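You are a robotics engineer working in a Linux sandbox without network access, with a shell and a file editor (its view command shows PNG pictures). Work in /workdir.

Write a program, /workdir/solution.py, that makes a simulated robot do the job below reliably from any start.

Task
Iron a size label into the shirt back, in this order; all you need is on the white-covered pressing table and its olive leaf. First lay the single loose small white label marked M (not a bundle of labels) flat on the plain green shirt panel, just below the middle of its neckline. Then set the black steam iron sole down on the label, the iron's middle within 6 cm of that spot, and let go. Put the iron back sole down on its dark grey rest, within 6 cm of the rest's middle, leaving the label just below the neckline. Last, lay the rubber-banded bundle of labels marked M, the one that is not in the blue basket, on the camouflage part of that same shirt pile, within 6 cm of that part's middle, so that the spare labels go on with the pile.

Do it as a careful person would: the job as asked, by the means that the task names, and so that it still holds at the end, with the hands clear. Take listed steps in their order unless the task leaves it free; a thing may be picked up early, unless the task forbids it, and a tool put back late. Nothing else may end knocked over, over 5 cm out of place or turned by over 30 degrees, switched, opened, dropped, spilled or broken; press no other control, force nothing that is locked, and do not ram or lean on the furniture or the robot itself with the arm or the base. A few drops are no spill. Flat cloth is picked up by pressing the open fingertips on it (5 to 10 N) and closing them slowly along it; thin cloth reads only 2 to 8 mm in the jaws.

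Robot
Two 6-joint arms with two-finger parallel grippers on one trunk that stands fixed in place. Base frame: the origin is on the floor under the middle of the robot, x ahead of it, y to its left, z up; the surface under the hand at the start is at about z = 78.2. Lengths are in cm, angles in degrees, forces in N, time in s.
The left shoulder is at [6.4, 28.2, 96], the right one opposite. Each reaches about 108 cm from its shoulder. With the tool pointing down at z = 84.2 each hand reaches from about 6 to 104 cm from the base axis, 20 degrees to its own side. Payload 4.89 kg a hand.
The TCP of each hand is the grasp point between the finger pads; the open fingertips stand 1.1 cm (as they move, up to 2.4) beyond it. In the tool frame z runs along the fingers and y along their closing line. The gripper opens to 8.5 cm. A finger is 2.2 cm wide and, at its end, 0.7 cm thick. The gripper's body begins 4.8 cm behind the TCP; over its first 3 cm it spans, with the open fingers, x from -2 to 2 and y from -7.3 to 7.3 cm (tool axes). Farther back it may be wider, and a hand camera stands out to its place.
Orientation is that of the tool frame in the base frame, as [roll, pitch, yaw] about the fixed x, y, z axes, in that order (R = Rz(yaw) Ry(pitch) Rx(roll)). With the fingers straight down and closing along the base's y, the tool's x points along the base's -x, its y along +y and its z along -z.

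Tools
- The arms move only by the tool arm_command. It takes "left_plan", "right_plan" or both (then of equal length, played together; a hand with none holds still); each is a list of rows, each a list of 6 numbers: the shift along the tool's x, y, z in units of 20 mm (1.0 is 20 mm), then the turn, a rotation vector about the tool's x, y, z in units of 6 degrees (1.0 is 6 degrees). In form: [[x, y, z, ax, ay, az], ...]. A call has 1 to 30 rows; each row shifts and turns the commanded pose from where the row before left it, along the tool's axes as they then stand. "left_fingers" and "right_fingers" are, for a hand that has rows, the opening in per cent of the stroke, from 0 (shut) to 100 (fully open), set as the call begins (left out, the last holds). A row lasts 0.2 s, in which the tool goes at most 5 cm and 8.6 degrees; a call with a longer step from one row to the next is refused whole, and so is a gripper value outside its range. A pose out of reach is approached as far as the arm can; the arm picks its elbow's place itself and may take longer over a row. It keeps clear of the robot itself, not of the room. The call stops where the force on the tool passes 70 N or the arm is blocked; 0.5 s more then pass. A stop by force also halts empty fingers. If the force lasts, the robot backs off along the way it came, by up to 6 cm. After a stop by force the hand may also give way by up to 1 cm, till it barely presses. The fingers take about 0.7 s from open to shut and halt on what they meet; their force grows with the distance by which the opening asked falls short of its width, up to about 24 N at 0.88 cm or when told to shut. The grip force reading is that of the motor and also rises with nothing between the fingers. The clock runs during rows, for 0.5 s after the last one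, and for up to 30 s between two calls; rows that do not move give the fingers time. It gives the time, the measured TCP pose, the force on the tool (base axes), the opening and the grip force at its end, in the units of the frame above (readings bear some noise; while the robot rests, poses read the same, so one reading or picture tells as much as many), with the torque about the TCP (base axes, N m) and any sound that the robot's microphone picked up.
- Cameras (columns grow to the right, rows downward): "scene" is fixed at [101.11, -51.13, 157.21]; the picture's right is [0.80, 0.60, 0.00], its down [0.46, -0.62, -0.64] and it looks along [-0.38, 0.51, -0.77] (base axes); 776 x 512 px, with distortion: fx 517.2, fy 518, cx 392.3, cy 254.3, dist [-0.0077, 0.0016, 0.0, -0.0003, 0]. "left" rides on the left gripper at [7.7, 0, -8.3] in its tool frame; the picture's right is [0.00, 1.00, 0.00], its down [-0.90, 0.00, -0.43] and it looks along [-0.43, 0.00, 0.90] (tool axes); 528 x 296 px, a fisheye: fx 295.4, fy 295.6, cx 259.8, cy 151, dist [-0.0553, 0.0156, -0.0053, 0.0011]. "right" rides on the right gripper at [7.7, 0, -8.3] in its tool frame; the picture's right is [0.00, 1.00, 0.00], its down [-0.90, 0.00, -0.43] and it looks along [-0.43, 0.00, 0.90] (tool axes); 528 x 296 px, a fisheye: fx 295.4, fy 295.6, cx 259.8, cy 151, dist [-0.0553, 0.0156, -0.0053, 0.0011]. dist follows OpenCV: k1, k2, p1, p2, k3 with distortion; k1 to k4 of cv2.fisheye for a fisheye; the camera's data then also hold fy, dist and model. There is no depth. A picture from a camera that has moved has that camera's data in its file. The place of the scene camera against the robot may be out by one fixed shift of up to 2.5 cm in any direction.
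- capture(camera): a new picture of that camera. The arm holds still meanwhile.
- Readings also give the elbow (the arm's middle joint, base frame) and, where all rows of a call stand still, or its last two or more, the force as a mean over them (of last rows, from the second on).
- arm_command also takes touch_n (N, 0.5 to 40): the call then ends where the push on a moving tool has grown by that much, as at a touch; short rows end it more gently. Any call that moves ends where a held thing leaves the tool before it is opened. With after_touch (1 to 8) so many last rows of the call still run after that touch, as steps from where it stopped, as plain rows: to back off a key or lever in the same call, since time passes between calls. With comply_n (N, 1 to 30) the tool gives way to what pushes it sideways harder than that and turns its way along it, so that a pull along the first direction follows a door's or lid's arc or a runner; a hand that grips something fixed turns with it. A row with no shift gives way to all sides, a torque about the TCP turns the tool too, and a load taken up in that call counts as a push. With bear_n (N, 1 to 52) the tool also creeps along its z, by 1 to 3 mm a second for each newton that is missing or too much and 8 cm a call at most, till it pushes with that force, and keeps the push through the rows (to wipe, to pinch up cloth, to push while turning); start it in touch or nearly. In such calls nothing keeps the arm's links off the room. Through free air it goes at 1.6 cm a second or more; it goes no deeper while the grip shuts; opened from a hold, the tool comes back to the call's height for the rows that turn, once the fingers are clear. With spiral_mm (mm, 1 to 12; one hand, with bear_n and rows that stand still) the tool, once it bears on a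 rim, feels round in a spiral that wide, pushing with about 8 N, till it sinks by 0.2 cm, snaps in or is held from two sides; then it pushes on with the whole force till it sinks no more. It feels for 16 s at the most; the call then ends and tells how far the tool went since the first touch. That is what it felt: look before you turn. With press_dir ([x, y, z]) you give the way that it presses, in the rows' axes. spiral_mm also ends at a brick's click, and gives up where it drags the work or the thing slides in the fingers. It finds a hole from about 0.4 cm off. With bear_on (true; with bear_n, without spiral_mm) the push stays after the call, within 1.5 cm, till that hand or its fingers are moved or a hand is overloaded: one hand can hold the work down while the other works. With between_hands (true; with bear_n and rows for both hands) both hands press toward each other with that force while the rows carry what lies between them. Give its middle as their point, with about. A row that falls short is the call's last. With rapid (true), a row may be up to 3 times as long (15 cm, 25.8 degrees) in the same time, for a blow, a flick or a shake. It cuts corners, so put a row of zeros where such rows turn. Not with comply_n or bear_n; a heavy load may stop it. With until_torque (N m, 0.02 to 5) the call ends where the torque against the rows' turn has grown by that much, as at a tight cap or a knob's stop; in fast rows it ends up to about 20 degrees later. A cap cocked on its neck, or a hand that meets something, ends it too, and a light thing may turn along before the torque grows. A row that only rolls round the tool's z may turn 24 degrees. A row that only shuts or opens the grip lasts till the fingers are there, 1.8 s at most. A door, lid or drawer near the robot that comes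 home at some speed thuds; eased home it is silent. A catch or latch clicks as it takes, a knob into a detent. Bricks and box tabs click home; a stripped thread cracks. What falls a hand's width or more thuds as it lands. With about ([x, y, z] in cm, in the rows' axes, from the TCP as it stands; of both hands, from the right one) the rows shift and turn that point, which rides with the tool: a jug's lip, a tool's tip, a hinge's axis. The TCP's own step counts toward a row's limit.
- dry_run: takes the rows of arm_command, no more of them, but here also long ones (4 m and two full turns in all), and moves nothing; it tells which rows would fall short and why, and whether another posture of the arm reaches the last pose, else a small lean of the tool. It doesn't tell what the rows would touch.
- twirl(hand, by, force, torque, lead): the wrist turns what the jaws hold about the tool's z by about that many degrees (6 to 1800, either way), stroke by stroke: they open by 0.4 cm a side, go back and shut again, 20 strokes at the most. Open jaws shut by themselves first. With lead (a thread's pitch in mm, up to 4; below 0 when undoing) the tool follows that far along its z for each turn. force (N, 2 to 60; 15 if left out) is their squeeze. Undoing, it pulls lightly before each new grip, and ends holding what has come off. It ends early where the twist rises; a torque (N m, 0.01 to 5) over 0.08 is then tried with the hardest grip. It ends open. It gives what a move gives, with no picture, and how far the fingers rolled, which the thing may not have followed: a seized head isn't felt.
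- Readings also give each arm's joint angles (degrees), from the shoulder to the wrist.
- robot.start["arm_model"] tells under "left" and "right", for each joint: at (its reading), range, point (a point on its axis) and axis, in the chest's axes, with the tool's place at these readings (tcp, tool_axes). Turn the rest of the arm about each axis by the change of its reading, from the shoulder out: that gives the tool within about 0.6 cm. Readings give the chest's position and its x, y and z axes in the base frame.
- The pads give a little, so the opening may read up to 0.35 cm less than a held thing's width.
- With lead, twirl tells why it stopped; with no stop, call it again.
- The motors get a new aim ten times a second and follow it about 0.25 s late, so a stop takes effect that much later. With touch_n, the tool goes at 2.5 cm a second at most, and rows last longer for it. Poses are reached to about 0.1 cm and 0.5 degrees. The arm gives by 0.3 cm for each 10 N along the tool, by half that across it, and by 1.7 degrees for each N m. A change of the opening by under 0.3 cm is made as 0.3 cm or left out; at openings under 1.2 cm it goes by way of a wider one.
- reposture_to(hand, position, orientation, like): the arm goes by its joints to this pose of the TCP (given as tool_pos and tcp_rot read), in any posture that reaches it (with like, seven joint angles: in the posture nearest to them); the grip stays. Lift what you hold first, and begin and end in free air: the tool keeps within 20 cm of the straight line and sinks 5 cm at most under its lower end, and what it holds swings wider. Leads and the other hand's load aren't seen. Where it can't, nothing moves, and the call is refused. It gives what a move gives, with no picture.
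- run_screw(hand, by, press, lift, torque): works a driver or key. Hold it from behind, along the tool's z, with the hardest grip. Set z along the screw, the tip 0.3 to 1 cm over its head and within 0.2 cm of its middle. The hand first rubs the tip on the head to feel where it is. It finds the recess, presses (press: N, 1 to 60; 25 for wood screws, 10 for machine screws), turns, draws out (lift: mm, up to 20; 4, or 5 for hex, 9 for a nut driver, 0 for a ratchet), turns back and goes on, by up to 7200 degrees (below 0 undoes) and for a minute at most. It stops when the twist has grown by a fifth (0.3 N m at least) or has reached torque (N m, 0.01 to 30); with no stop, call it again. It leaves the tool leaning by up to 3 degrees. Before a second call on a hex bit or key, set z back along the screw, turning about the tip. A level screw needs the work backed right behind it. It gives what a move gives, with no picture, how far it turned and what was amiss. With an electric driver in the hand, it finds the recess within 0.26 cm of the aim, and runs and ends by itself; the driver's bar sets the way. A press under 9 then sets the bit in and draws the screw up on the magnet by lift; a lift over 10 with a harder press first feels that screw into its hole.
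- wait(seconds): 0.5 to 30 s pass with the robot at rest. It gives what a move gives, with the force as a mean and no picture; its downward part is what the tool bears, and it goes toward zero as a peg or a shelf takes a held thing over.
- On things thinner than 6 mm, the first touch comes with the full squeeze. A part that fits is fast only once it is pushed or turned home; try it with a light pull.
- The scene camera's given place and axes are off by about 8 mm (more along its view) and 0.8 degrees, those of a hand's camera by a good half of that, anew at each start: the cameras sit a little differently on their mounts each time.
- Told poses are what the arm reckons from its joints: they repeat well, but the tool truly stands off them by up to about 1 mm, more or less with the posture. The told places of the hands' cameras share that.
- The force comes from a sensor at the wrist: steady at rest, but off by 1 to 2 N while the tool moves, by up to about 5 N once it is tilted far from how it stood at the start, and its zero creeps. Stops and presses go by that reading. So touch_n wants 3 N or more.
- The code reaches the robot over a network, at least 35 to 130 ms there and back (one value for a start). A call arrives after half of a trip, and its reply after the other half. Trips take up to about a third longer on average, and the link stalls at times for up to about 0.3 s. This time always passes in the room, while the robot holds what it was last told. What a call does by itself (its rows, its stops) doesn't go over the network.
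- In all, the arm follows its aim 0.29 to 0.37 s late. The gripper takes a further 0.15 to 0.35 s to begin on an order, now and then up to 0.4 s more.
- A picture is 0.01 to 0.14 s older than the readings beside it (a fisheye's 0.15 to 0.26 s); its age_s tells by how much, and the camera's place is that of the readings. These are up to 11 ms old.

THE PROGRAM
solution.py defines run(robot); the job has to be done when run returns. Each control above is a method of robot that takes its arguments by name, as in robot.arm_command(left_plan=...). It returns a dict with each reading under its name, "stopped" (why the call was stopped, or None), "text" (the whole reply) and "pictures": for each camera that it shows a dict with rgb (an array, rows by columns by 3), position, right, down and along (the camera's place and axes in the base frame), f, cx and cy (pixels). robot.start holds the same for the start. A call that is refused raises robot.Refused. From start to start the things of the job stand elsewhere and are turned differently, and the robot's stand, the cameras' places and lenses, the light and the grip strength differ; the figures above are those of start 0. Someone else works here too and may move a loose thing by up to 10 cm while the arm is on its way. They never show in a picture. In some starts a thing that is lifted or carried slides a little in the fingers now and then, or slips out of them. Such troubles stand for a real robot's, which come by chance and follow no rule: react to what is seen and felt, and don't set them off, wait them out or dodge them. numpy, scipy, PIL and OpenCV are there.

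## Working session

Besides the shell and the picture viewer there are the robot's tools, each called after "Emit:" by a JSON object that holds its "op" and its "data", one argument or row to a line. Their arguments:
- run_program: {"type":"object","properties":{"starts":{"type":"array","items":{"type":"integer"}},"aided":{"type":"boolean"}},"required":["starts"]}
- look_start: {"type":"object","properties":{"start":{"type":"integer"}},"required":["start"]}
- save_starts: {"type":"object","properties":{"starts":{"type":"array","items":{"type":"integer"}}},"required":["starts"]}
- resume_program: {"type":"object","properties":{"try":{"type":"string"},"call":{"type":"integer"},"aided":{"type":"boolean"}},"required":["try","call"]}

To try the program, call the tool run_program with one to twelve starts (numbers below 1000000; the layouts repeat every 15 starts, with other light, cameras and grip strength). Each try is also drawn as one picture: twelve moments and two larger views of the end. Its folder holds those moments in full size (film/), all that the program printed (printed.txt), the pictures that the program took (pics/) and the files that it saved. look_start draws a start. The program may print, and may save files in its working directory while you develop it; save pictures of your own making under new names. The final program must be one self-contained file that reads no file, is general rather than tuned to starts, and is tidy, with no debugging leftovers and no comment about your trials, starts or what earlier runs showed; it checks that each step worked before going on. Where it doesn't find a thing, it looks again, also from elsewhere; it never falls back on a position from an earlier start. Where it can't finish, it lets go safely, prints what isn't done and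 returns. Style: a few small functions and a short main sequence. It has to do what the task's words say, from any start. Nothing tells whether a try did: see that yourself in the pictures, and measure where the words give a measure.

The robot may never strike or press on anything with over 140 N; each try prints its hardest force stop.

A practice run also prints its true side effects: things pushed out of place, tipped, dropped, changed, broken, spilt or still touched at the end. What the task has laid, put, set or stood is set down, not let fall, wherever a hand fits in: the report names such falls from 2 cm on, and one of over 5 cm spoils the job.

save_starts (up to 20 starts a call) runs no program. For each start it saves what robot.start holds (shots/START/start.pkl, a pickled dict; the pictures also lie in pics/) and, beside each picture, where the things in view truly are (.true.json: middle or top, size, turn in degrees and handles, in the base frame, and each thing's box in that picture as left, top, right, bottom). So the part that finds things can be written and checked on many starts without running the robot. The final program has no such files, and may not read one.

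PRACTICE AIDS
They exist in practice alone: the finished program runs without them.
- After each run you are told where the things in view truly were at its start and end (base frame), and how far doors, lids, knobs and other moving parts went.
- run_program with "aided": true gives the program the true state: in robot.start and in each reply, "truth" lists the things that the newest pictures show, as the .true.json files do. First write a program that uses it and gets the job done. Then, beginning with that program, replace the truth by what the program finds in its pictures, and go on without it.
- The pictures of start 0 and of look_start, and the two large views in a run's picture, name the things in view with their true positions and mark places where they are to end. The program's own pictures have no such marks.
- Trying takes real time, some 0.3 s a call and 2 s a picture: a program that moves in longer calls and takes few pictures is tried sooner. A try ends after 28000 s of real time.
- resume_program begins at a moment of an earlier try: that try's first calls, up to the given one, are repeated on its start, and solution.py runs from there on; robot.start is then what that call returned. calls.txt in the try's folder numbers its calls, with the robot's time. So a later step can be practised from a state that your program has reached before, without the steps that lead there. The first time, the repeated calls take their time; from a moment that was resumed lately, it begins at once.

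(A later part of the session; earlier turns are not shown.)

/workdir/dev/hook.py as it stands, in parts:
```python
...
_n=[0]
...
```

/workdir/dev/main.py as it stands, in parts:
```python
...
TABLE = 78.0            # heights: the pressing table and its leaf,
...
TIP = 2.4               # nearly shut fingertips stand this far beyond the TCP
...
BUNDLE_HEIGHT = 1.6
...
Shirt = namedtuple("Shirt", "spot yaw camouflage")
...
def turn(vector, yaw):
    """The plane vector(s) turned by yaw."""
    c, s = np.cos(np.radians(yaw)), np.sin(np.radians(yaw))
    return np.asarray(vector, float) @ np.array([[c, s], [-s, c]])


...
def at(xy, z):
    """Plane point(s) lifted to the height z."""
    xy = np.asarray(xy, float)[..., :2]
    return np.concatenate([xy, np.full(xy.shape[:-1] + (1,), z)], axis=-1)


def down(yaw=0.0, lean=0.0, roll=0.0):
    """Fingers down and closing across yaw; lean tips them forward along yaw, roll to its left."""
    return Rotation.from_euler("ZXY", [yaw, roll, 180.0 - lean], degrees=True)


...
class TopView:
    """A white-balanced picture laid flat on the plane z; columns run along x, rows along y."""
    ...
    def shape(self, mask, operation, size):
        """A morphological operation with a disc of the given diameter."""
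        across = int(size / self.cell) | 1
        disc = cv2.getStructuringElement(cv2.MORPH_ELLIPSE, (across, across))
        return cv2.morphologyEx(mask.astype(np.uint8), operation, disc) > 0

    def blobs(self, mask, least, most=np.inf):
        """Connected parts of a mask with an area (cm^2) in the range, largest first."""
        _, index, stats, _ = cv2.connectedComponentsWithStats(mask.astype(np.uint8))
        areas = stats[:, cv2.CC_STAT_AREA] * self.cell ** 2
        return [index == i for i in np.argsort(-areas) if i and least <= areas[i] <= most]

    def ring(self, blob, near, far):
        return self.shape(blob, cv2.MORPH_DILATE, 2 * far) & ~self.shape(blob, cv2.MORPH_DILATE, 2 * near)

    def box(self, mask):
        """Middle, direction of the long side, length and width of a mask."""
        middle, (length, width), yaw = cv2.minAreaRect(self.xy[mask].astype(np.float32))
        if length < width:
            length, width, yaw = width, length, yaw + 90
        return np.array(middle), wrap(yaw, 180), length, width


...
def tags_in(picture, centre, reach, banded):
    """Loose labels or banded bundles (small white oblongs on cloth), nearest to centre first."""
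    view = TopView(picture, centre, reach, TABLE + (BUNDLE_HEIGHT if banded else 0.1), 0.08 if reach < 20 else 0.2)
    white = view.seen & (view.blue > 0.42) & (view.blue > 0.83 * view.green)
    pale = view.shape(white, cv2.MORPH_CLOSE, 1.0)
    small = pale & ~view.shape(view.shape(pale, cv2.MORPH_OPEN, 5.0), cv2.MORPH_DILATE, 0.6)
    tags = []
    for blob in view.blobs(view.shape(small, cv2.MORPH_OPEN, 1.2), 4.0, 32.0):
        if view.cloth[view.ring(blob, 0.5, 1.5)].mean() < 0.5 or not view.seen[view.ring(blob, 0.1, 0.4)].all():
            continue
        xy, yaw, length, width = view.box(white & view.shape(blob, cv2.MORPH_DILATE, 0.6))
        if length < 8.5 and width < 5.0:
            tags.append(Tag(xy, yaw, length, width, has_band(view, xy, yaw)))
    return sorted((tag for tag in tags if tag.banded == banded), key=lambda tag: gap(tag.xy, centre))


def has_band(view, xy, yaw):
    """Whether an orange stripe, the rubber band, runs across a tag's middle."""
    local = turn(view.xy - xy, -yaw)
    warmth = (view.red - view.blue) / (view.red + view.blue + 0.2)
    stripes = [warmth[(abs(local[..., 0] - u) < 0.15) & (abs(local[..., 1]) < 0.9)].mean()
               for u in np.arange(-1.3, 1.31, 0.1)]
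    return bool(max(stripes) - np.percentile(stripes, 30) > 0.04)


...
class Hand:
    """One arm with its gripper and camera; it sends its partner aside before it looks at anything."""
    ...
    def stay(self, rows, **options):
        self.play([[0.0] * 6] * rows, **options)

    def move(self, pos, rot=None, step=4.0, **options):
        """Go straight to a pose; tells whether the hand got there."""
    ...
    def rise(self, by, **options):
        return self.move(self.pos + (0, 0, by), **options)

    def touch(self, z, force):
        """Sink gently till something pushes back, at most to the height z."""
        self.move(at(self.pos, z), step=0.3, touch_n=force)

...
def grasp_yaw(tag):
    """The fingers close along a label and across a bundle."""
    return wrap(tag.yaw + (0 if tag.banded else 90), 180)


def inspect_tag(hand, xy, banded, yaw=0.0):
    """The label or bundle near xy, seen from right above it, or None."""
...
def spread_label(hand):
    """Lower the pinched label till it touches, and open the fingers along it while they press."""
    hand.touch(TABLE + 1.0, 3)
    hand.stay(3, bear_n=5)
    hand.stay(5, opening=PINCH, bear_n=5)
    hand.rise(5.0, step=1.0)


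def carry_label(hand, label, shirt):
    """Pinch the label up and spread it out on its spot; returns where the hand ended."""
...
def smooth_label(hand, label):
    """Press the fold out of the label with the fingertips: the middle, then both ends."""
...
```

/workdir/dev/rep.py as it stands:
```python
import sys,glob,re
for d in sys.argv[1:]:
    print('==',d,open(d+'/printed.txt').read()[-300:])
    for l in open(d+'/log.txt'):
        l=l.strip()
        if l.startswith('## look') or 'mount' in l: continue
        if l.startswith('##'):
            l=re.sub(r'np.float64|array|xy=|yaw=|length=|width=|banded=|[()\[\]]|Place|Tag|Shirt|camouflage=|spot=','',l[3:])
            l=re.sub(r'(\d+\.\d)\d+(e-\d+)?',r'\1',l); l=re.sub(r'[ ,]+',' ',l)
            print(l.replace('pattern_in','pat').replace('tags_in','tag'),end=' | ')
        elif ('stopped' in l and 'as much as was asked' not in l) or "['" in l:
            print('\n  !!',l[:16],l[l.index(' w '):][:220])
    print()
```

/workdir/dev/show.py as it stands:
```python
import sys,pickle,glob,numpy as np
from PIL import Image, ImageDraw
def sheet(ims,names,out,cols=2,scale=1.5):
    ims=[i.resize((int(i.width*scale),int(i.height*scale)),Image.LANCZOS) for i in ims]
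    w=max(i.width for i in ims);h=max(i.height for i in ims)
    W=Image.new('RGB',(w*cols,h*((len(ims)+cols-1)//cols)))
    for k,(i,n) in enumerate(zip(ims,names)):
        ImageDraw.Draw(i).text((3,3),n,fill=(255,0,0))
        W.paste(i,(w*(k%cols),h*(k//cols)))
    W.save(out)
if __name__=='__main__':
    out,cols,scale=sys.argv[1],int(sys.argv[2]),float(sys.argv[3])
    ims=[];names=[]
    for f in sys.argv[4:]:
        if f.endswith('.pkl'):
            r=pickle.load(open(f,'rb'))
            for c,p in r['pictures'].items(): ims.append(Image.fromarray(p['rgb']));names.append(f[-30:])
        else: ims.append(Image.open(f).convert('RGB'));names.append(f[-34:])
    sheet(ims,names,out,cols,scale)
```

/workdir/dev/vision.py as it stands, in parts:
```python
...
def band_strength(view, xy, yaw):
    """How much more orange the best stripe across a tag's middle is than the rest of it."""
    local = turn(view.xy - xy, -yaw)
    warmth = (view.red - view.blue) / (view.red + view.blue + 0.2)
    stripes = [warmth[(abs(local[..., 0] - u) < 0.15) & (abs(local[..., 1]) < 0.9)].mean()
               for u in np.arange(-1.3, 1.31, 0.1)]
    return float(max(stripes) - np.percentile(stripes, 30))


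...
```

```bash
cd /workdir && cp dev/main.py solution.py && python3 dev/rep.py runs/019_* | cut -c1-3000; sed -n 1,70p runs/019_start112/log.txt | cut -c1-230
```

```text
== runs/019_start108 Not done: ironing the label in and laying the bundle (the shirt's neckline is not in sight)

shirt_in 80.5 17.5 1.9 59.9 13.3 | tag 38.1 5.1 -48.8 6.0 2.9 False | tag 37.9 5.0 -48.3 5.7 2.9 False | DROP carry_label 59.2 11.3 82.3 | carry_label 59.2 11.3 | tag  | tag  | tag  | tag 59.8 11.3 -66.8 3.5 3.3 False | tag 59.6 11.4 -68.7 3.6 3.3 False | DROP carry_label 73.1 15.3 82.5 | carry_label 73.1 15.3 | tag 73.9 14.9 30.6 3.8 2.6 False | carry_label 80.4 17.4 | tag  | tag  | tag  | tag  | tag 79.1 15.9 -38.6 3.2 2.7 False | tag 79.4 17.4 -28.0 4.7 3.6 False | tag 80.1 16.2 -70.1 4.7 2.7 False | tag 80.8 16.8 -70.1 4.7 2.5 False | tag 81.0 17.9 -69.9 5.2 2.8 False | pat 78.3 -23.7 17.5 z=79.1 | score 0.7 | pat 78.4 -23.5 16.5 z=79.1 | score 0.8 | least_lean 0 | 
  !! 218.2 r 5 None {  w 0.0 15.6 stopped in row 5 (right hand): the held thing left the tool; the commanded pose is now the measured one
DROP carry_iron 77.2 -16.7 94.5 | carry_iron 78.5 -16.4 14.2 z=78.2 | pat 77.1 -13.2 16.2 z=79.1 | score 0.8 | pat 77.1 -13.2 16.7 z=79.1 | score 0.8 | least_lean 0 | carry_iron 78.3 19.4 2.9 z=78.2 | pat 78.6 20.5 9.4 z=78.2 | score 0.8 | pat 80.8 -24.9 6.5 z=79.1 | score 0.9 | find_rest 80.8 -24.9 6.5 z=79.1 | least_lean 0 | DROP carry_iron 58.5 -24.4 94.0 | carry_iron 59.8 -24.5 -4.0 z=79.1 | pat 81.1 -24.9 5.0 z=79.1 | score 0.5 | find_rest 81.1 -24.9 5.0 z=79.1 | pat None | score 0.5 | pat 58.3 -23.6 2.4 z=78.2 | score 0.9 | least_lean 0 | carry_iron 78.3 -23.6 5.3 z=79.1 | pat 80.9 -25.0 7.0 z=79.1 | score 0.7 | find_rest 80.9 -25.0 7.0 z=79.1 | pat 78.4 -23.3 4.3 z=79.1 | score 0.8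 | shirt_in None | shirt_in None | shirt_in None | shirt_in None | shirt_in None | shirt_in None | 
== runs/019_start109 Not done: ironing the label in and laying the bundle (the label is not in sight or not in reach)

shirt_in 85.2 26.9 2.6 64.8 22.5 | tag 43.0 14.5 -47.4 6.0 2.9 False | tag 43. 14.8 -47.6 5.8 2.8 False | DROP carry_label 64.1 20.9 82.3 | carry_label 64.1 20.9 | tag  | tag  | tag  | tag  | tag  | tag 64.2 20.5 -65.5 3.5 2.8 False | tag 64.5 20.9 -67.0 3.6 3.2 False | DROP carry_label 78.0 24.8 82.5 | carry_label 77.9 24.8 | tag 76.1 22.1 -17.2 3.5 2.9 False | tag 76.3 22.3 -19.6 3.5 2.9 False | carry_label 85.2 26.8 | tag  | tag  | tag 28.6 92.9 -90.0 4.1 2.0 False | tag 42.4 92.9 0.0 4.3 1.9 False | tag  | tag  | tag  | tag  | tag  | tag  | 
== runs/019_start112 Not done: ironing the label in and laying the bundle (the label is not in sight or not in reach)

shirt_in 79.7 22.5 2.6 59.3 18.3 | tag 37.5 10.0 -47.2 5.9 2.9 False 44.9 -16.0 4.3 6.0 3.2 False | tag 37.7 9.8 -47.3 5.9 2.9 False | DROP carry_label 58.7 16.2 82.2 | carry_label 58.7 16.2 | tag  | tag 58.6 16.4 -66.0 3.6 2.9 False | tag 59.1 16.4 -66.0 3.7 3.4 False | DROP carry_label 72.5 20.3 82.3 | carry_label 72.5 20.3 | tag 71.4 21.8 21.0 3.5 3.0 False | carry_label 79.7 22.5  | tag  | tag  | tag  | tag  | tag  | tag  | tag  | tag  | 
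2.5 r 9 8.5 {} [47.94, -53.0, 109.96] [179.8, 0.2, 179.9] F [-0.1, 0.0, 0.5] T [0.0, -0.01, -0.01] w 8.53 0.0  
3.8 l 3 8.5 {} [63.95, 21.0, 116.0] [179.7, -10.0, 180.0] F [-0.5, 0.6, -0.4] T [-0.11, -0.03, 0.0] w 8.53 0.1  
4.9 l 2 None {} [63.98, 21.02, 115.96] [179.9, -10.0, -179.9] F [-0.3, 0.6, -0.5] T [-0.08, -0.01, 0.03] w 8.53 0.0  
## mount_error [ 0.53 -0.14  0.27]
## look 1
## shirt_in Shirt(spot=array([79.71, 22.54]), yaw=2.6025619506835866, camouflage=array([59.33, 18.35]))
7.3 l 5 8.5 {} [45.03, 15.0, 116.02] [-179.9, -19.8, -180.0] F [0.0, 0.8, -0.5] T [-0.11, 0.03, 0.05] w 8.53 0.1  
8.3 l 2 None {} [45.04, 14.99, 116.07] [-179.8, -19.8, -180.0] F [-0.4, 0.8, -0.1] T [-0.11, -0.04, 0.05] w 8.53 0.0  
## look 2
## tags_in [Tag(xy=array([37.59, 10.01]), yaw=-47.29063415527344, length=5.946255207061768, width=2.9618232250213623, banded=False), Tag(xy=array([ 44.9 , -16.05]), yaw=4.398721694946289, length=6.028344631195068, width=3.26727175
10.9 l 8 8.5 {} [37.39, 10.09, 89.04] [179.9, 0.1, -137.4] F [-0.4, 0.3, 0.4] T [-0.05, -0.06, 0.0] w 8.53 0.1  
12.0 l 2 None {} [37.42, 10.1, 88.99] [179.9, 0.0, -137.5] F [-0.3, 0.4, -0.1] T [-0.06, -0.04, 0.0] w 8.53 0.0  
## look 3
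## tags_in [Tag(xy=array([37.77,  9.8 ]), yaw=-47.38594436645508, length=5.958099365234375, width=2.9672746658325195, banded=False)]
13.8 l 2 3.6 {} [37.81, 9.85, 81.58] [-180.0, -0.1, -137.5] F [0.0, 0.2, 0.1] T [-0.04, -0.02, 0.01] w 3.64 0.1  
15.8 l 11 None {'touch_n': 4} [37.79, 9.85, 80.35] [-180.0, -0.1, -137.5] F [-0.4, 0.3, 1.2] T [-0.03, -0.09, 0.02] w 3.64 0.5 stopped in row 7 (left hand): the force on the tool changed by as much as was asked; the commanded pose
17.0 l 3 None {'bear_n': 7} [37.8, 9.84, 80.34] [-180.0, -0.1, -137.5] F [-1.7, 0.9, 8.3] T [0.07, -0.03, 0.02] w 3.69 0.6  
20.9 l 5 0 {'bear_n': 7} [37.83, 9.75, 80.48] [-179.9, 0.1, -137.5] F [-12.5, 6.0, 44.9] T [0.14, 0.28, 0.03] w 0.16 40.9  
22.2 l 3 None {} [37.74, 9.8, 82.39] [-179.9, 0.1, -137.5] F [-0.4, -0.1, -0.3] T [0.03, -0.06, 0.01] w 0.16 42.1  
24.5 l 8 None {} [58.77, 16.28, 82.28] [-180.0, -0.4, -157.2] F [-0.5, 0.2, -0.5] T [-0.03, -0.09, 0.03] w 0.16 41.7  
27.2 l 5 5 {} [58.75, 16.27, 82.28] [-180.0, -0.4, -157.2] F [-0.6, 0.3, -0.3] T [-0.05, -0.1, 0.0] w 5.04 0.0  
## DROP carry_label [58.75 16.27 82.28]
28.3 l 2 None {} [58.75, 16.27, 87.32] [-180.0, -0.3, -157.2] F [0.0, -0.1, -0.7] T [0.01, 0.01, -0.01] w 5.04 0.0  
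## carry_label [58.75 16.27]
29.6 l 3 8.5 {} [58.72, 16.26, 88.94] [179.9, 0.0, 180.0] F [-0.6, 0.3, -0.5] T [-0.04, -0.08, 0.0] w 8.53 0.0  
30.6 l 2 None {} [58.72, 16.27, 88.92] [179.9, 0.0, -179.9] F [-0.2, 0.2, -0.6] T [-0.02, -0.04, 0.0] w 8.53 0.1  
## look 4
## tags_in []
33.1 l 8 8.5 {} [44.97, 15.03, 116.0] [179.9, -19.7, -179.9] F [0.0, 0.5, -0.7] T [-0.07, 0.06, 0.02] w 8.53 0.2  
34.2 l 2 None {} [44.99, 15.02, 116.01] [179.9, -19.9, -179.9] F [0.1, 0.5, -1.0] T [-0.09, 0.07, 0.01] w 8.53 0.1  
## look 5
## tags_in [Tag(xy=array([58.6, 16.4]), yaw=-66.03752326965332, length=3.655247211456299, width=2.964813470840454, banded=False)]
36.7 l 8 8.5 {} [58.59, 16.26, 89.04] [-179.8, -0.1, -156.0] F [-0.5, -0.1, -0.2] T [0.03, -0.1, 0.0] w 8.53 0.1  
37.8 l 2 None {} [58.58, 16.28, 89.0] [-179.8, 0.0, -156.0] F [-0.2, 0.3, 0.0] T [-0.05, -0.05, 0.01] w 8.53 0.2  
## look 6
## tags_in [Tag(xy=array([59.12, 16.43]), yaw=-66.03756332397461, length=3.736475944519043, width=3.419687509536743, banded=False)]
39.6 l 2 3.6 {} [59.09, 16.42, 81.64] [-180.0, 0.2, -156.0] F [-0.8, 0.2, 0.1] T [-0.03, -0.13, 0.0] w 3.59 0.1  
41.3 l 11 None {'touch_n': 4} [59.12, 16.42, 80.71] [179.9, 0.2, -156.0] F [-0.2, 0.3, 1.5] T [-0.01, -0.04, 0.01] w 3.59 0.0 stopped in row 6 (left hand): the force on the tool changed by as much as was asked; the commanded pose 
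42.6 l 3 None {'bear_n': 7} [59.13, 16.42, 80.66] [-180.0, 0.2, -156.0] F [-1.4, 0.8, 7.3] T [-0.01, -0.02, 0.02] w 3.64 0.4  
46.5 l 5 0 {'bear_n': 7} [59.17, 16.47, 80.76] [179.9, 0.4, -156.3] F [0.1, 2.1, 6.6] T [0.01, -0.05, 0.02] w 0.21 41.3  
47.8 l 3 None {} [59.14, 16.5, 82.4] [180.0, 0.3, -156.3] F [-0.1, 0.6, -0.3] T [-0.04, -0.04, 0.0] w 0.21 41.9  
49.5 l 5 None {} [72.51, 20.37, 82.35] [180.0, -0.3, -169.9] F [-1.1, -0.1, -0.3] T [-0.01, -0.15, 0.06] w 0.21 42.3  
52.1 l 5 5 {} [72.52, 20.36, 82.32] [179.9, -0.3, -169.8] F [-0.6, 0.0, 0.2] T [-0.01, -0.09, 0.01] w 4.99 0.1  
## DROP carry_label [72.52 20.36 82.32]
53.2 l 2 None {} [72.53, 20.36, 87.37] [179.9, -0.2, -169.8] F [0.2, 0.2, -0.4] T [-0.03, 0.0, -0.01] w 4.99 0.0  
## carry_label [72.53 20.36]
54.9 l 2 8.5 {} [72.53, 20.35, 88.94] [180.0, -0.1, -180.0] F [0.1, 0.2, -0.5] T [-0.04, 0.0, -0.02] w 8.53 0.1  
56.0 l 2 None {} [72.54, 20.36, 88.94] [180.0, -0.1, -180.0] F [0.0, 0.2, -0.6] T [-0.04, -0.01, -0.02] w 8.53 0.0  
## look 7
## tags_in [Tag(xy=array([71.44, 21.83]), yaw=21.0374755859375, length=3.5955324172973633, width=3.0039350986480713, banded=False)]
58.7 l 9 3.6 {} [71.46, 21.82, 81.59] [-180.0, 0.1, 110.7] F [-0.3, 0.2, 0.8] T [-0.02, -0.03, 0.02] w 3.59 0.2  
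60.5 l 11 None {'touch_n': 4} [71.48, 21.81, 80.71] [-179.9, 0.1, 110.9] F [-0.5, 0.2, 1.9] T [-0.03, -0.03, 0.01] w 3.59 0.5 stopped in row 6 (left hand): the force on the tool changed by as much as was asked; the commanded pose 
61.7 l 3 None {'bear_n': 7} [71.48, 21.81, 80.66] [180.0, 0.1, 110.9] F [-0.9, 0.5, 6.1] T [-0.06, 0.04, 0.01] w 3.59 0.3  
68.2 l 5 0 {'bear_n': 7} [71.46, 21.74, 80.78] [179.7, -0.1, 110.8] F [-2.1, 0.4, 8.6] T [-0.11, -0.01, -0.03] w 0.65 4.4  
69.5 l 3 None {} [71.41, 21.89, 82.43] [179.8, -0.2, 110.8] F [-0.2, 0.2, -0.5] T [-0.03, -0.03, -0.01] w 0.23 41.4  
72.0 l 9 None {} [79.76, 22.51, 82.44] [-179.5, 0.0, -177.3] F [-0.7, 0.3, 0.1] T [-0.05, -0.05, -0.05] w 0.23 42.4  
73.7 l 12 None {'touch_n': 3} [79.82, 22.52, 81.59] [-179.5, 0.0, -177.5] F [0.2, 0.2, 1.2] T [-0.03, -0.05, -0.05] w 0.23 41.6 stopped in row 5 (left hand): the force on the tool changed by as much as was asked; the commanded pos
74.9 l 3 None {'bear_n': 5} [79.78, 22.48, 81.4] [-179.5, 0.1, -177.5] F [0.8, 0.6, 2.3] T [0.0, -0.01, -0.04] w 0.23 41.6  
77.2 l 5 3.6 {'bear_n': 5} [79.73, 22.55, 80.7] [-179.4, 0.1, -177.5] F [-0.5, 0.9, 4.0] T [-0.1, 0.01, 0.0] w 3.64 0.8  
78.9 l 5 None {} [79.72, 22.5, 85.49] [-179.5, 0.1, -177.5] F [-0.1, -0.1, -0.3] T [0.02, -0.01, -0.01] w 3.64 0.1  
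## carry_label [79.72 22.5 ]
80.4 l 1 8.5 {} [79.74, 22.47, 89.07] [179.7, -0.2, -179.7] F [0.0, 0.2, -0.3] T [-0.01, 0.01, 0.01] w 8.48 0.1  
81.5 l 2 None {} [79.73, 22.46, 89.07] [179.7, -0.2, -179.7] F [-0.2, 0.0, -0.1] T [0.02, -0.03, 0.01] w 8.48 0.0  
## look 8
## tags_in []
82.9 l 3 None {} [79.71, 22.48, 99.98] [179.7, -0.2, -179.7] F [-0.1, 0.8, -0.5] T [-0.09, -0.01, 0.0] w 8.48 0.1  
85.6 l 10 8.5 {} [44.96, 15.1, 115.88] [-180.0, -19.6, -179.9] F [0.4, 0.4, -1.1] T [-0.04, 0.11, 0.03] w 8.48 0.0  
86.7 l 2 None {} [44.96, 15.08, 115.9] [-180.0, -19.8, -180.0] F [0.1, 0.6, -0.6] T [-0.07, 0.06, 0.03] w 8.48 0.0  
## look 9
## tags_in []
```

```bash
cd /workdir && python3 dev/show.py /tmp/a.png 3 1.0 runs/019_start112/v0[3-9].pkl runs/019_start112/v1[01].pkl
```

```text
(no output)
```

View /tmp/a.png

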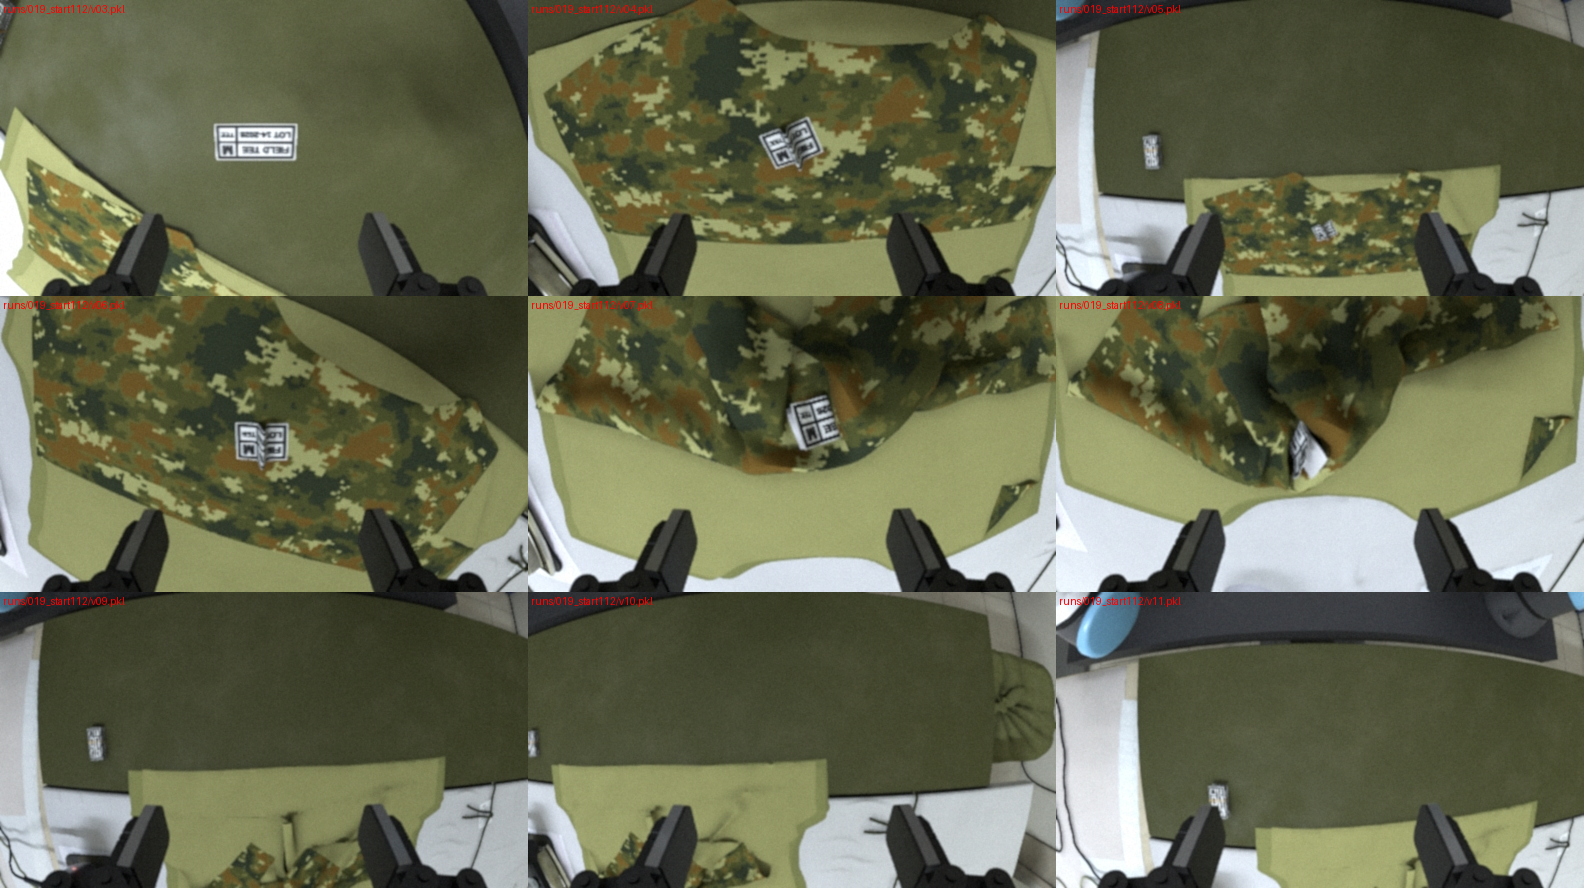

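```bash
cd /workdir && cat > dev/d10.py <<'E'
import sys,pickle,numpy as np,cv2
sys.path.insert(0,'dev')
from main import *
for f,c in (('runs/019_start112/v04.pkl',(58.7,16.2)),('runs/019_start108/v04.pkl',(59.2,11.3)),('runs/019_start109/v04.pkl',(64.1,20.9)),('runs/019_start112/v06.pkl',(58.7,16.2))):
    p=pickle.load(open(f,'rb'))['pictures']['left']
    view=TopView(p,c,16,TABLE+.1,.08)
    white = view.seen & (view.blue > 0.42) & (view.blue > 0.83 * view.green)
    pale = view.shape(white, cv2.MORPH_CLOSE, 1.0)
    small = pale & ~view.shape(view.shape(pale, cv2.MORPH_OPEN, 5.0), cv2.MORPH_DILATE, 0.6)
    print(f,p['white'])
    for blob in view.blobs(view.shape(small, cv2.MORPH_OPEN, 1.2), 1.0, 320.0):
        xy, yaw, length, width = view.box(white & view.shape(blob, cv2.MORPH_DILATE, 0.6))
        print('  ',blob.sum()*.08**2,view.cloth[view.ring(blob, 0.5, 1.5)].mean(),xy,yaw,length,width,has_band(view,xy,yaw))
E
python3 dev/d10.py; grep -n "" runs/019_start112/calls.txt | sed -n 14,40p | cut -c1-150
```

```text
runs/019_start112/v04.pkl [207.98998331 216.16360601 228.12186978]
   9.9456 1.0 [59.07249069 16.4006958 ] -66.25048065185547 3.7286276817321777 3.3332114219665527 True
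runs/019_start108/v04.pkl [217.7966457  198.97903564 185.32704403]
   9.9456 1.0 [59.64546967 11.38879204] -68.74951553344727 3.70316481590271 3.3303616046905518 True
runs/019_start109/v04.pkl [214.32382892 202.17311609 191.96741344]
   10.176 1.0 [64.50260162 20.9177494 ] -67.38013076782227 3.7230775356292725 3.2430763244628906 True
runs/019_start112/v06.pkl [230.03292181 236.51234568 249.4691358 ]
   10.2208 1.0 [59.12966156 16.42414093] -66.80133819580078 3.750110387802124 3.403463363647461 False
14:14 17.0 s arm_command
15:15 20.9 s arm_command
16:16 22.2 s arm_command
17:17 24.5 s arm_command
18:18 27.2 s arm_command
19:19 28.3 s arm_command
20:20 29.6 s arm_command
21:21 30.6 s arm_command
22:22 30.7 s capture
23:23 33.1 s arm_command
24:24 34.2 s arm_command
25:25 34.3 s capture
26:26 34.4 s dry_run
27:27 36.7 s arm_command
28:28 37.8 s arm_command
29:29 37.9 s capture
30:30 39.6 s arm_command
31:31 41.3 s arm_command
32:32 42.6 s arm_command
33:33 46.5 s arm_command
34:34 47.8 s arm_command
35:35 49.5 s arm_command
36:36 52.1 s arm_command
37:37 53.2 s arm_command
38:38 54.9 s arm_command
39:39 56.0 s arm_command
40:40 56.1 s capture
```

```bash
cd /workdir && cat > dev/d11.py <<'E'
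import sys,pickle,numpy as np,cv2,glob,re
sys.path.insert(0,'dev')
import main
from main import *
def band2(view,xy,yaw):
    local = turn(view.xy - xy, -yaw); out=[]
    for w in ((view.red - view.blue) / (view.red + view.blue + 0.2),(view.red - view.green) / (view.red + view.green + 0.2)):
        s = [w[(abs(local[..., 0] - u) < 0.15) & (abs(local[..., 1]) < 0.9)].mean() for u in np.arange(-1.3, 1.31, 0.1)]
        out.append(max(s) - np.percentile(s, 30))
    return out
rec=[]
def hb(view,xy,yaw):
    rec.append((xy,band2(view,xy,yaw))); return False
main.has_band=hb
rows=[]
for d in sorted(glob.glob('runs/01[3489]_*')):
    L=open(d+'/log.txt').read().split('\n')
    for i,l in enumerate(L):
        if l.startswith('## look') and i+1<len(L) and L[i+1].startswith('## tags_in'):
            n=int(l.split()[2]); ps=pickle.load(open(d+'/v%02d.pkl'%n,'rb'))['pictures']; side=list(ps)[0]; p=ps[side]
            close=p['position'][2]<105
            c=p['position']+p['along']*((TABLE-p['position'][2])/p['along'][2])
            rec.clear()
            T=tags_in(p,c[:2],16 if close else 50,False)
            for t in T:
                b=[r[1] for r in rec if np.allclose(r[0],t.xy)][0]
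                rows.append((close,b[0],b[1],d[5:],n,side,t.xy.round(1),round(t.length,1),round(t.width,1)))
for close in (True,False):
    print('close',close)
    R=sorted([r for r in rows if r[0]==close],key=lambda r:r[1])
    print(len(R)); 
    print(' '.join('%.3f/%.3f/%.1f'%(r[1],r[2],r[7]) for r in R))
E
python3 dev/d11.py
```

```text
Traceback (most recent call last):
  File "/workdir/dev/d11.py", line 24, in <module>
    T=tags_in(p,c[:2],16 if close else 50,False)
  File "/workdir/dev/main.py", line 199, in tags_in
    view = TopView(picture, centre, reach, TABLE + (BUNDLE_HEIGHT if banded else 0.1), 0.08 if reach < 20 else 0.2)
  File "/workdir/dev/main.py", line 164, in __init__
    rgb = (picture["rgb"] / picture["white"]).astype(np.float32)
                            ~~~~~~~^^^^^^^^^
KeyError: 'white'
```

```bash
cd /workdir && sed -i "s|            close=p\['position'\]\[2\]<105|            p.setdefault('white',white_of(p['rgb'])); close=p['position'][2]<105|" dev/d11.py && python3 dev/d11.py
```

```text
close True
137
0.002/0.002/5.8 0.002/0.001/5.8 0.003/0.003/5.8 0.003/0.003/5.8 0.003/0.002/5.9 0.004/0.001/5.6 0.004/0.001/5.7 0.004/0.004/5.4 0.005/0.004/5.8 0.005/0.005/5.8 0.005/0.001/5.9 0.005/0.001/5.7 0.005/0.004/5.4 0.005/0.003/5.7 0.005/0.002/5.9 0.005/0.001/5.8 0.006/0.001/5.7 0.006/0.003/5.8 0.006/0.003/5.7 0.006/0.001/5.9 0.006/0.002/5.7 0.007/0.004/3.6 0.007/0.001/5.5 0.007/0.005/5.8 0.007/0.003/5.7 0.007/0.004/3.5 0.008/0.002/5.8 0.008/0.004/5.8 0.008/0.003/5.6 0.008/0.006/5.9 0.009/0.007/5.8 0.009/0.006/5.8 0.009/0.003/5.7 0.009/0.002/5.4 0.009/0.005/5.7 0.009/0.004/5.8 0.009/0.003/5.8 0.010/0.002/5.8 0.010/0.004/5.9 0.010/0.005/5.8 0.010/0.005/5.8 0.010/0.004/6.0 0.010/0.002/5.6 0.011/0.003/5.7 0.011/0.005/5.8 0.011/0.005/5.9 0.011/0.005/5.7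 0.012/0.006/5.9 0.012/0.005/5.8 0.012/0.005/5.8 0.012/0.004/5.6 0.012/0.007/5.8 0.012/0.007/5.8 0.012/0.004/5.5 0.013/0.006/5.8 0.013/0.005/5.4 0.014/0.007/5.7 0.014/0.004/5.7 0.014/0.004/5.6 0.014/0.004/5.4 0.015/0.011/5.8 0.015/0.007/5.6 0.015/0.005/5.4 0.016/0.005/5.2 0.016/0.008/5.7 0.017/0.007/4.8 0.017/0.009/5.8 0.018/0.009/5.8 0.018/0.008/5.5 0.018/0.005/5.5 0.018/0.009/5.2 0.018/0.006/5.7 0.018/0.006/5.4 0.018/0.005/4.8 0.019/0.006/3.5 0.019/0.003/5.4 0.019/0.009/3.9 0.020/0.013/5.8 0.021/0.014/5.8 0.022/0.010/5.8 0.023/0.009/5.5 0.024/0.011/5.4 0.027/0.004/3.8 0.028/0.010/5.5 0.028/0.010/5.5 0.033/0.013/4.7 0.039/0.009/6.1 0.040/0.011/4.2 0.040/0.012/3.7 0.040/0.008/3.7 0.040/0.005/3.7 0.050/0.009/3.7 0.052/0.012/3.7 0.058/0.015/3.8 0.134/0.014/6.7 0.142/0.018/6.6 0.150/0.035/6.7 0.154/0.027/6.7 0.154/0.029/6.7 0.156/0.042/6.6 0.159/0.037/6.5 0.162/0.030/6.7 0.165/0.026/6.6 0.165/0.034/6.6 0.166/0.058/6.4 0.168/0.030/6.6 0.171/0.057/6.5 0.172/0.043/6.6 0.172/0.058/6.3 0.173/0.059/6.4 0.175/0.058/6.4 0.176/0.057/6.5 0.177/0.057/6.5 0.179/0.052/6.7 0.179/0.054/6.5 0.181/0.060/6.5 0.181/0.059/6.6 0.182/0.040/6.6 0.182/0.050/6.7 0.183/0.061/6.4 0.183/0.061/6.8 0.185/0.062/6.5 0.186/0.065/6.5 0.186/0.061/6.5 0.188/0.061/6.5 0.188/0.065/6.5 0.189/0.061/6.5 0.191/0.060/6.6 0.192/0.056/6.7 0.196/0.061/6.7 0.200/0.055/6.4 0.202/0.063/6.5 0.203/0.063/6.6 0.206/0.052/6.7 0.207/0.058/6.6 0.209/0.068/6.5 0.214/0.067/6.7
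close False
92
0.001/0.002/6.0 0.003/0.002/6.0 0.003/0.003/6.1 0.003/0.004/5.9 0.003/0.002/5.9 0.003/0.003/5.9 0.003/0.003/6.0 0.004/0.002/6.0 0.005/0.003/6.8 0.005/0.002/4.4 0.005/0.002/5.4 0.006/0.005/5.9 0.006/0.005/5.9 0.006/0.007/5.9 0.006/0.003/6.0 0.007/0.003/5.9 0.007/0.003/5.9 0.008/0.003/5.9 0.008/0.005/5.9 0.008/0.003/6.1 0.008/0.004/5.9 0.008/0.004/6.1 0.009/0.004/5.9 0.009/0.004/5.9 0.010/0.002/5.9 0.013/0.004/8.4 0.014/0.005/4.4 0.016/0.003/3.7 0.025/0.005/3.6 0.026/0.012/3.9 0.029/0.007/3.2 0.030/0.010/3.6 0.039/0.014/6.0 0.044/0.010/3.6 0.044/0.019/6.0 0.044/0.012/3.7 0.045/0.011/3.7 0.047/0.018/6.1 0.052/0.022/6.2 0.052/0.020/4.0 0.055/0.019/6.2 0.060/0.023/6.3 0.061/0.024/6.0 0.068/0.025/4.0 0.069/0.032/6.0 0.069/0.026/6.0 0.070/0.025/5.5 0.073/0.028/6.4 0.073/0.029/6.4 0.075/0.030/6.0 0.075/0.031/6.1 0.076/0.029/6.4 0.076/0.031/6.1 0.080/0.032/6.0 0.084/0.033/6.2 0.085/0.032/5.8 0.087/0.030/6.3 0.089/0.033/6.4 0.090/0.033/6.3 0.090/0.033/6.0 0.090/0.036/6.2 0.091/0.037/6.2 0.091/0.034/6.1 0.092/0.034/6.1 0.092/0.038/6.2 0.093/0.035/6.3 0.094/0.033/6.3 0.094/0.035/6.1 0.094/0.034/6.3 0.095/0.036/6.3 0.095/0.035/6.1 0.096/0.036/6.2 0.097/0.038/6.3 0.098/0.042/6.1 0.099/0.039/6.3 0.100/0.039/6.1 0.100/0.038/6.3 0.100/0.038/6.2 0.101/0.033/6.2 0.102/0.038/6.2 0.102/0.037/6.2 0.102/0.038/6.4 0.102/0.040/6.2 0.104/0.038/6.2 0.104/0.038/6.0 0.105/0.040/6.2 0.107/0.040/6.2 0.111/0.041/6.3 0.113/0.043/6.1 0.117/0.043/6.0 0.119/0.042/6.2 0.122/0.046/6.0
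```

```bash
cd /workdir && python3 - <<'E'
s=open('dev/main.py').read()
s=s.replace('''    view = TopView(picture, centre, reach, TABLE + (BUNDLE_HEIGHT if banded else 0.1), 0.08 if reach < 20 else 0.2)
''','''    cell, least_band = (0.08, 0.09) if reach < 20 else (0.2, 0.03)
    view = TopView(picture, centre, reach, TABLE + (BUNDLE_HEIGHT if banded else 0.1), cell)
''')
s=s.replace('''has_band(view, xy, yaw)))
    return sorted''','''length > 4.8 and band_on(view, xy, yaw) > least_band))
    return sorted''')
s=s.replace('''def has_band(view, xy, yaw):
    """Whether an orange stripe, the rubber band, runs across a tag's middle."""''','''def band_on(view, xy, yaw):
    """How clearly an orange stripe, the rubber band, runs across a tag's middle."""''')
s=s.replace("    return bool(max(stripes) - np.percentile(stripes, 30) > 0.04)","    return float(max(stripes) - np.percentile(stripes, 30))")
open('dev/main.py','w').write(s)
E
cat > dev/x3.py <<'E'

def _tr(r):
    t=r.get('truth',[]); t=t.get('things',[]) if isinstance(t,dict) else t
    return {x['name']:x for x in t}
def snap(robot,n):
    r=robot.capture(camera='scene'); T=_tr(r)
    print(n,[(k,v.get('middle'),v.get('foot_top_z'),v.get('size')) for k,v in T.items() if 'label' in k and 'loose' in k or 'panel' in k or 'camo' in k or k=='label'])
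def mk(robot):
    L,R=Hand.__new__(Hand),Hand.__new__(Hand)
    r=robot.capture(camera='left'); robot.start['pictures']['left']=r['pictures']['left']; robot.start['pictures']['right']=r['pictures']['left']
    L,R=Hand(robot,'left'),Hand(robot,'right'); L.partner,R.partner=R,L
    L.mount=np.array([0.53,-0.14,0.27]); return L,R
def ridge(h,label,goal,clear=0.4):
    h.move(at(label.xy, TABLE + TIP + 2.5), down(grasp_yaw(label)), opening=2.6)
    h.touch(TABLE+0.5,3)
    h.rise(clear)
    h.stay(5,opening=0)
    h.rise(2.0,step=0.7)
    print('opening',h.opening,'load',h.load)
    _pk.dump(h.robot.capture(camera='left'),open('s%02d.pkl'%_n[0],'wb'))
    h.move(at(goal,h.pos[2]),down(2.6),step=3)
def run(robot):
    h,R=mk(robot)
    print(list(_tr(robot.capture(camera='scene'))))
    snap(robot,'start')
    lab=inspect_tag(h,np.array([59.1,16.4]),False); print(lab)
    ridge(h,lab,(73,20)); h.stay(5,opening=5); h.rise(5); snap(robot,'dropped')
    lab=inspect_tag(h,np.array([73,20.]),False); print(lab)
    ridge(h,lab,(79.7,22.5)); spread_label(h); snap(robot,'laid')
    lab=inspect_tag(h,np.array([79.7,22.5]),False); print(lab)
    smooth_label(h,lab)
    lab=inspect_tag(h,np.array([79.7,22.5]),False); print(lab); snap(robot,'smoothed')
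    carry_label(h,lab,Shirt(np.array([76.,26.]),2.6,None)); snap(robot,'flat pinch')
    lab=inspect_tag(h,np.array([76.,26.]),False); print(lab)
E
cat dev/main.py dev/hook.py dev/x3.py > solution.py
```

```text
(no output)
```

Emit:
{"op": "resume_program", "data": {
  "try": "019_start112",
  "call": 29,
  "aided": true
}}

```text
start 112: the program ran to its end; ended at 125 s after 65 calls; force stops 0; side effects: none; picture: runs/020_start112/film.png
truly, at the start (base frame, cm): size label middle [38.0, 10.0, 78.0], its own corners [[35.0, 11.2, 78.0], [38.9, 6.9, 78.0], [41.0, 8.8, 78.0], [37.1, 13.1, 78.0]], 100% lying open; panel neck area top [80.0, 21.3, 78.0], turned -90.0 degrees; steam iron middle [81.2, -21.0, 86.3], turned 17.0 degrees; pressing table top [96.0, 35.0, 78.0], turned -90.0 degrees; iron rest middle [81.6, -20.6, 78.6], turned -82.0 degrees; rubber-banded label bundle middle [45.1, -15.4, 78.8], turned -177.0 degrees; iron heat dial middle [78.7, -17.6, 87.1], turned to 180.0 degrees (shut 0.0, open 240.0); steam button middle [83.5, -14.6, 91.8], slid to -0.0 (shut 0.0, open 0.4); shirt back panel middle [59.0, 20.9, 78.3], its own corners [[49.4, 49.8, 78.3], [50.0, -7.5, 78.2], [53.8, -5.6, 78.4], [61.1, 37.0, 78.5]], 57% lying open; shirt back panel middle [67.3, 21.8, 78.2], its own corners [[48.4, 49.3, 78.2], [49.9, -6.2, 78.2], [84.6, -3.8, 78.2], [77.6, 41.3, 78.3]], 100% lying open; shirt back panel middle [67.7, 22.7, 78.0], its own corners [[47.9, 51.2, 78.0], [50.4, -7.3, 78.0], [85.4, -3.6, 78.0], [82.6, 51.3, 78.0]], 100% lying open; shirt back panel middle [67.9, 21.1, 78.1], its own corners [[49.2, 50.6, 78.1], [50.1, -9.2, 78.0], [85.5, -6.1, 78.0], [83.1, 49.2, 78.1]], 100% lying open; loose paper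 leaf middle [82.6, -20.3, 78.0], its own corners [[67.3, -11.4, 78.1], [68.8, -31.4, 78.0], [97.9, -29.2, 78.0], [96.4, -9.3, 78.0]], 100% lying open; loose paper leaf middle [82.6, -19.8, 78.0], its own corners [[67.4, -10.1, 78.0], [68.6, -31.1, 78.0], [97.8, -29.5, 78.0], [96.6, -8.5, 78.0]], 100% lying open; loose paper leaf middle [82.6, -20.9, 78.1], its own corners [[67.6, -12.2, 78.1], [68.4, -30.9, 78.0], [97.6, -29.7, 78.1], [96.8, -10.9, 78.1]], 100% lying open; loose paper leaf middle [82.6, -21.5, 78.1], its own corners [[67.4, -13.7, 78.1], [68.6, -31.3, 78.1], [97.7, -29.3, 78.1], [96.6, -11.8, 78.2]], 100% lying open
truly, at the end (base frame, cm): size label middle [76.1, 25.8, 78.6], its own corners [[74.6, 28.3, 78.8], [74.9, 23.1, 78.5], [77.7, 23.3, 78.5], [77.4, 28.5, 78.7]], 100% lying open; panel neck area top [80.0, 21.3, 78.0], turned -90.0 degrees; steam iron middle [81.2, -21.0, 86.3], turned 17.0 degrees; pressing table top [96.0, 35.0, 78.0], turned -90.0 degrees; iron rest middle [81.6, -20.6, 78.6], turned -82.0 degrees; rubber-banded label bundle middle [45.1, -15.4, 78.8], turned -177.0 degrees; shirt back panel middle [67.7, 22.7, 78.0], its own corners [[47.9, 51.2, 78.0], [50.4, -7.3, 78.0], [85.4, -3.6, 78.0], [82.6, 51.3, 78.0]], 100% lying open; shirt back panel middle [67.3, 21.8, 78.2], its own corners [[48.4, 49.3, 78.2], [49.9, -6.2, 78.2], [84.7, -3.8, 78.2], [77.6, 41.3, 78.3]], 100% lying open; shirt back panel middle [67.9, 21.1, 78.1], its own corners [[49.2, 50.6, 78.1], [50.1, -9.2, 78.0], [85.5, -6.1, 78.0], [83.1, 49.2, 78.1]], 100% lying open; shirt back panel middle [59.0, 20.9, 78.3], its own corners [[49.4, 49.8, 78.3], [50.0, -7.5, 78.2], [53.8, -5.6, 78.4], [61.1, 37.0, 78.5]], 57% lying open; eraser middle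 [97.5, 36.2, 78.6], turned -52.0 degrees; label cup middle [100.5, 15.0, 80.4], turned -90.0 degrees; binder clip handle middle [109.3, 22.0, 79.7], turned to -0.0 degrees (shut 0.0, open 36.0); binder clip middle [109.3, 21.7, 79.2], turned 6.0 degrees; lighter trigger middle [110.9, 18.3, 79.0], slid to -0.0 (shut 0.0, open 0.5); iron cord middle [47.9, -71.4, 77.5]
truly, parts that move: iron heat dial turns from 0 (shut) to 240 (open) degrees: 180 at the start, 180 to 180 on the way, 180 at the end; steam button slides from 0 (shut) to 4 (open) mm: -0 at the start, -0 to -0 on the way, -0 at the end; binder clip handle turns from 0 (shut) to 36 (open) degrees: -0 at the start, -0 to -0 on the way, -0 at the end; lighter trigger slides from 0 (shut) to 5 (open) mm: -0 at the start, -0 to -0 on the way, -0 at the end; split ring turns from -85 (shut) to 85 (open) degrees: -20.4 at the start, -20.4 to -20.4 on the way, -20.4 at the end
['size label', 'panel neck area', 'steam iron', 'pressing table', 'iron rest', 'rubber-banded label bundle', 'shirt back panel', 'iron cord', 'uncut label strip', 'iron heat dial', 'steam button', 'label cup', 'loose paper leaf']
start [('panel neck area', None, None, [14.0, 12.0]), ('shirt back panel', None, None, None)]
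Tag(xy=array([59.08, 16.4 ]), yaw=-66.8012809753418, length=3.802631378173828, width=3.350943088531494, banded=False)
opening 0.16 load 0.3
dropped [('panel neck area', None, None, [14.0, 12.0]), ('shirt back panel', None, None, None)]
Tag(xy=array([72.9 , 19.98]), yaw=-88.49267375469208, length=3.7481770515441895, width=3.4051339626312256, banded=False)
opening 0.16 load 0.7
laid [('panel neck area', None, None, [14.0, 12.0]), ('shirt back panel', None, None, None)]
Tag(xy=array([79.68, 22.4 ]), yaw=-88.09080386161804, length=5.479619979858398, width=3.251533031463623, banded=False)
Tag(xy=array([79.51, 22.44]), yaw=-86.90601754188538, length=5.792623996734619, width=3.0053439140319824, banded=False)
smoothed [('panel neck area', None, None, [14.0, 12.0]), ('shirt back panel', None, None, None)]
flat pinch [('panel neck area', None, None, [14.0, 12.0]), ('shirt back panel', None, None, None)]
Tag(xy=array([76.18, 25.81]), yaw=-87.95454478263855, length=5.507915496826172, width=3.177978038787842, banded=False)
```

```bash
cd /workdir && python3 dev/show.py /tmp/a.png 3 1.0 runs/020_start112/v01.pkl runs/020_start112/s01.pkl runs/020_start112/v02.pkl runs/020_start112/s02.pkl runs/020_start112/v0[3-5].pkl; grep -v '##' runs/020_start112/log.txt | tail -14 | cut -c1-170
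```

```text
103.5 l 11 8.5 {} [79.61, 22.55, 89.03] [-179.9, 0.0, 179.9] F [-0.3, 0.2, 0.0] T [-0.01, -0.06, 0.0] w 8.48 0.0  
104.6 l 2 None {} [79.62, 22.54, 89.03] [-179.9, 0.0, 179.8] F [0.0, -0.1, -0.1] T [0.01, -0.02, 0.0] w 8.48 0.0  
106.5 l 2 3.6 {} [79.56, 22.43, 81.56] [179.7, 0.1, -176.5] F [0.0, 0.1, -0.1] T [0.0, 0.02, 0.02] w 3.64 0.1  
108.4 l 11 None {'touch_n': 4} [79.52, 22.44, 80.59] [179.7, 0.1, -176.5] F [-0.4, 0.2, 1.2] T [-0.02, -0.05, -0.01] w 3.64 0.2 stopped in row 6 (left hand): the force on
109.7 l 3 None {'bear_n': 7} [79.53, 22.43, 80.54] [179.8, 0.2, -176.5] F [-2.2, 0.4, 7.7] T [-0.01, -0.03, -0.02] w 3.69 0.5  
112.6 l 5 0 {'bear_n': 7} [79.63, 22.43, 80.63] [179.9, 0.1, -176.5] F [-1.8, 0.4, 8.5] T [0.0, 0.01, 0.0] w 0.16 41.8  
113.9 l 3 None {} [79.61, 22.44, 82.33] [179.9, 0.1, -176.5] F [-0.2, 0.3, -0.4] T [-0.05, -0.04, 0.0] w 0.16 41.7  
115.0 l 2 None {} [75.97, 26.03, 82.29] [179.9, 0.1, -177.5] F [0.3, -0.3, 0.2] T [0.04, 0.03, 0.01] w 0.16 41.6  
117.1 l 11 None {'touch_n': 3} [76.0, 25.96, 80.69] [179.9, 0.1, -177.5] F [-0.3, 0.3, 1.8] T [-0.05, 0.02, 0.03] w 0.16 42.1 stopped in row 8 (left hand): the force on t
118.4 l 3 None {'bear_n': 5} [75.98, 25.98, 80.66] [179.9, 0.1, -177.5] F [-0.8, 0.3, 4.8] T [-0.08, -0.01, 0.02] w 0.16 41.4  
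120.7 l 5 3.6 {'bear_n': 5} [76.01, 25.99, 80.55] [179.9, 0.2, -177.5] F [-1.5, 0.2, 6.2] T [0.01, -0.02, 0.02] w 3.64 0.0  
122.3 l 5 None {} [76.0, 26.01, 85.34] [179.9, 0.2, -177.5] F [-0.2, 0.6, 0.1] T [-0.1, -0.04, 0.01] w 3.64 0.0  
123.9 l 1 8.5 {} [75.97, 26.01, 88.99] [179.9, -0.4, 179.9] F [0.2, 0.5, -0.5] T [-0.06, 0.02, -0.02] w 8.53 0.1  
125.0 l 2 None {} [75.97, 26.01, 88.99] [179.9, -0.4, 179.9] F [0.1, 0.6, -0.1] T [-0.09, 0.0, -0.01] w 8.53 0.0  
```

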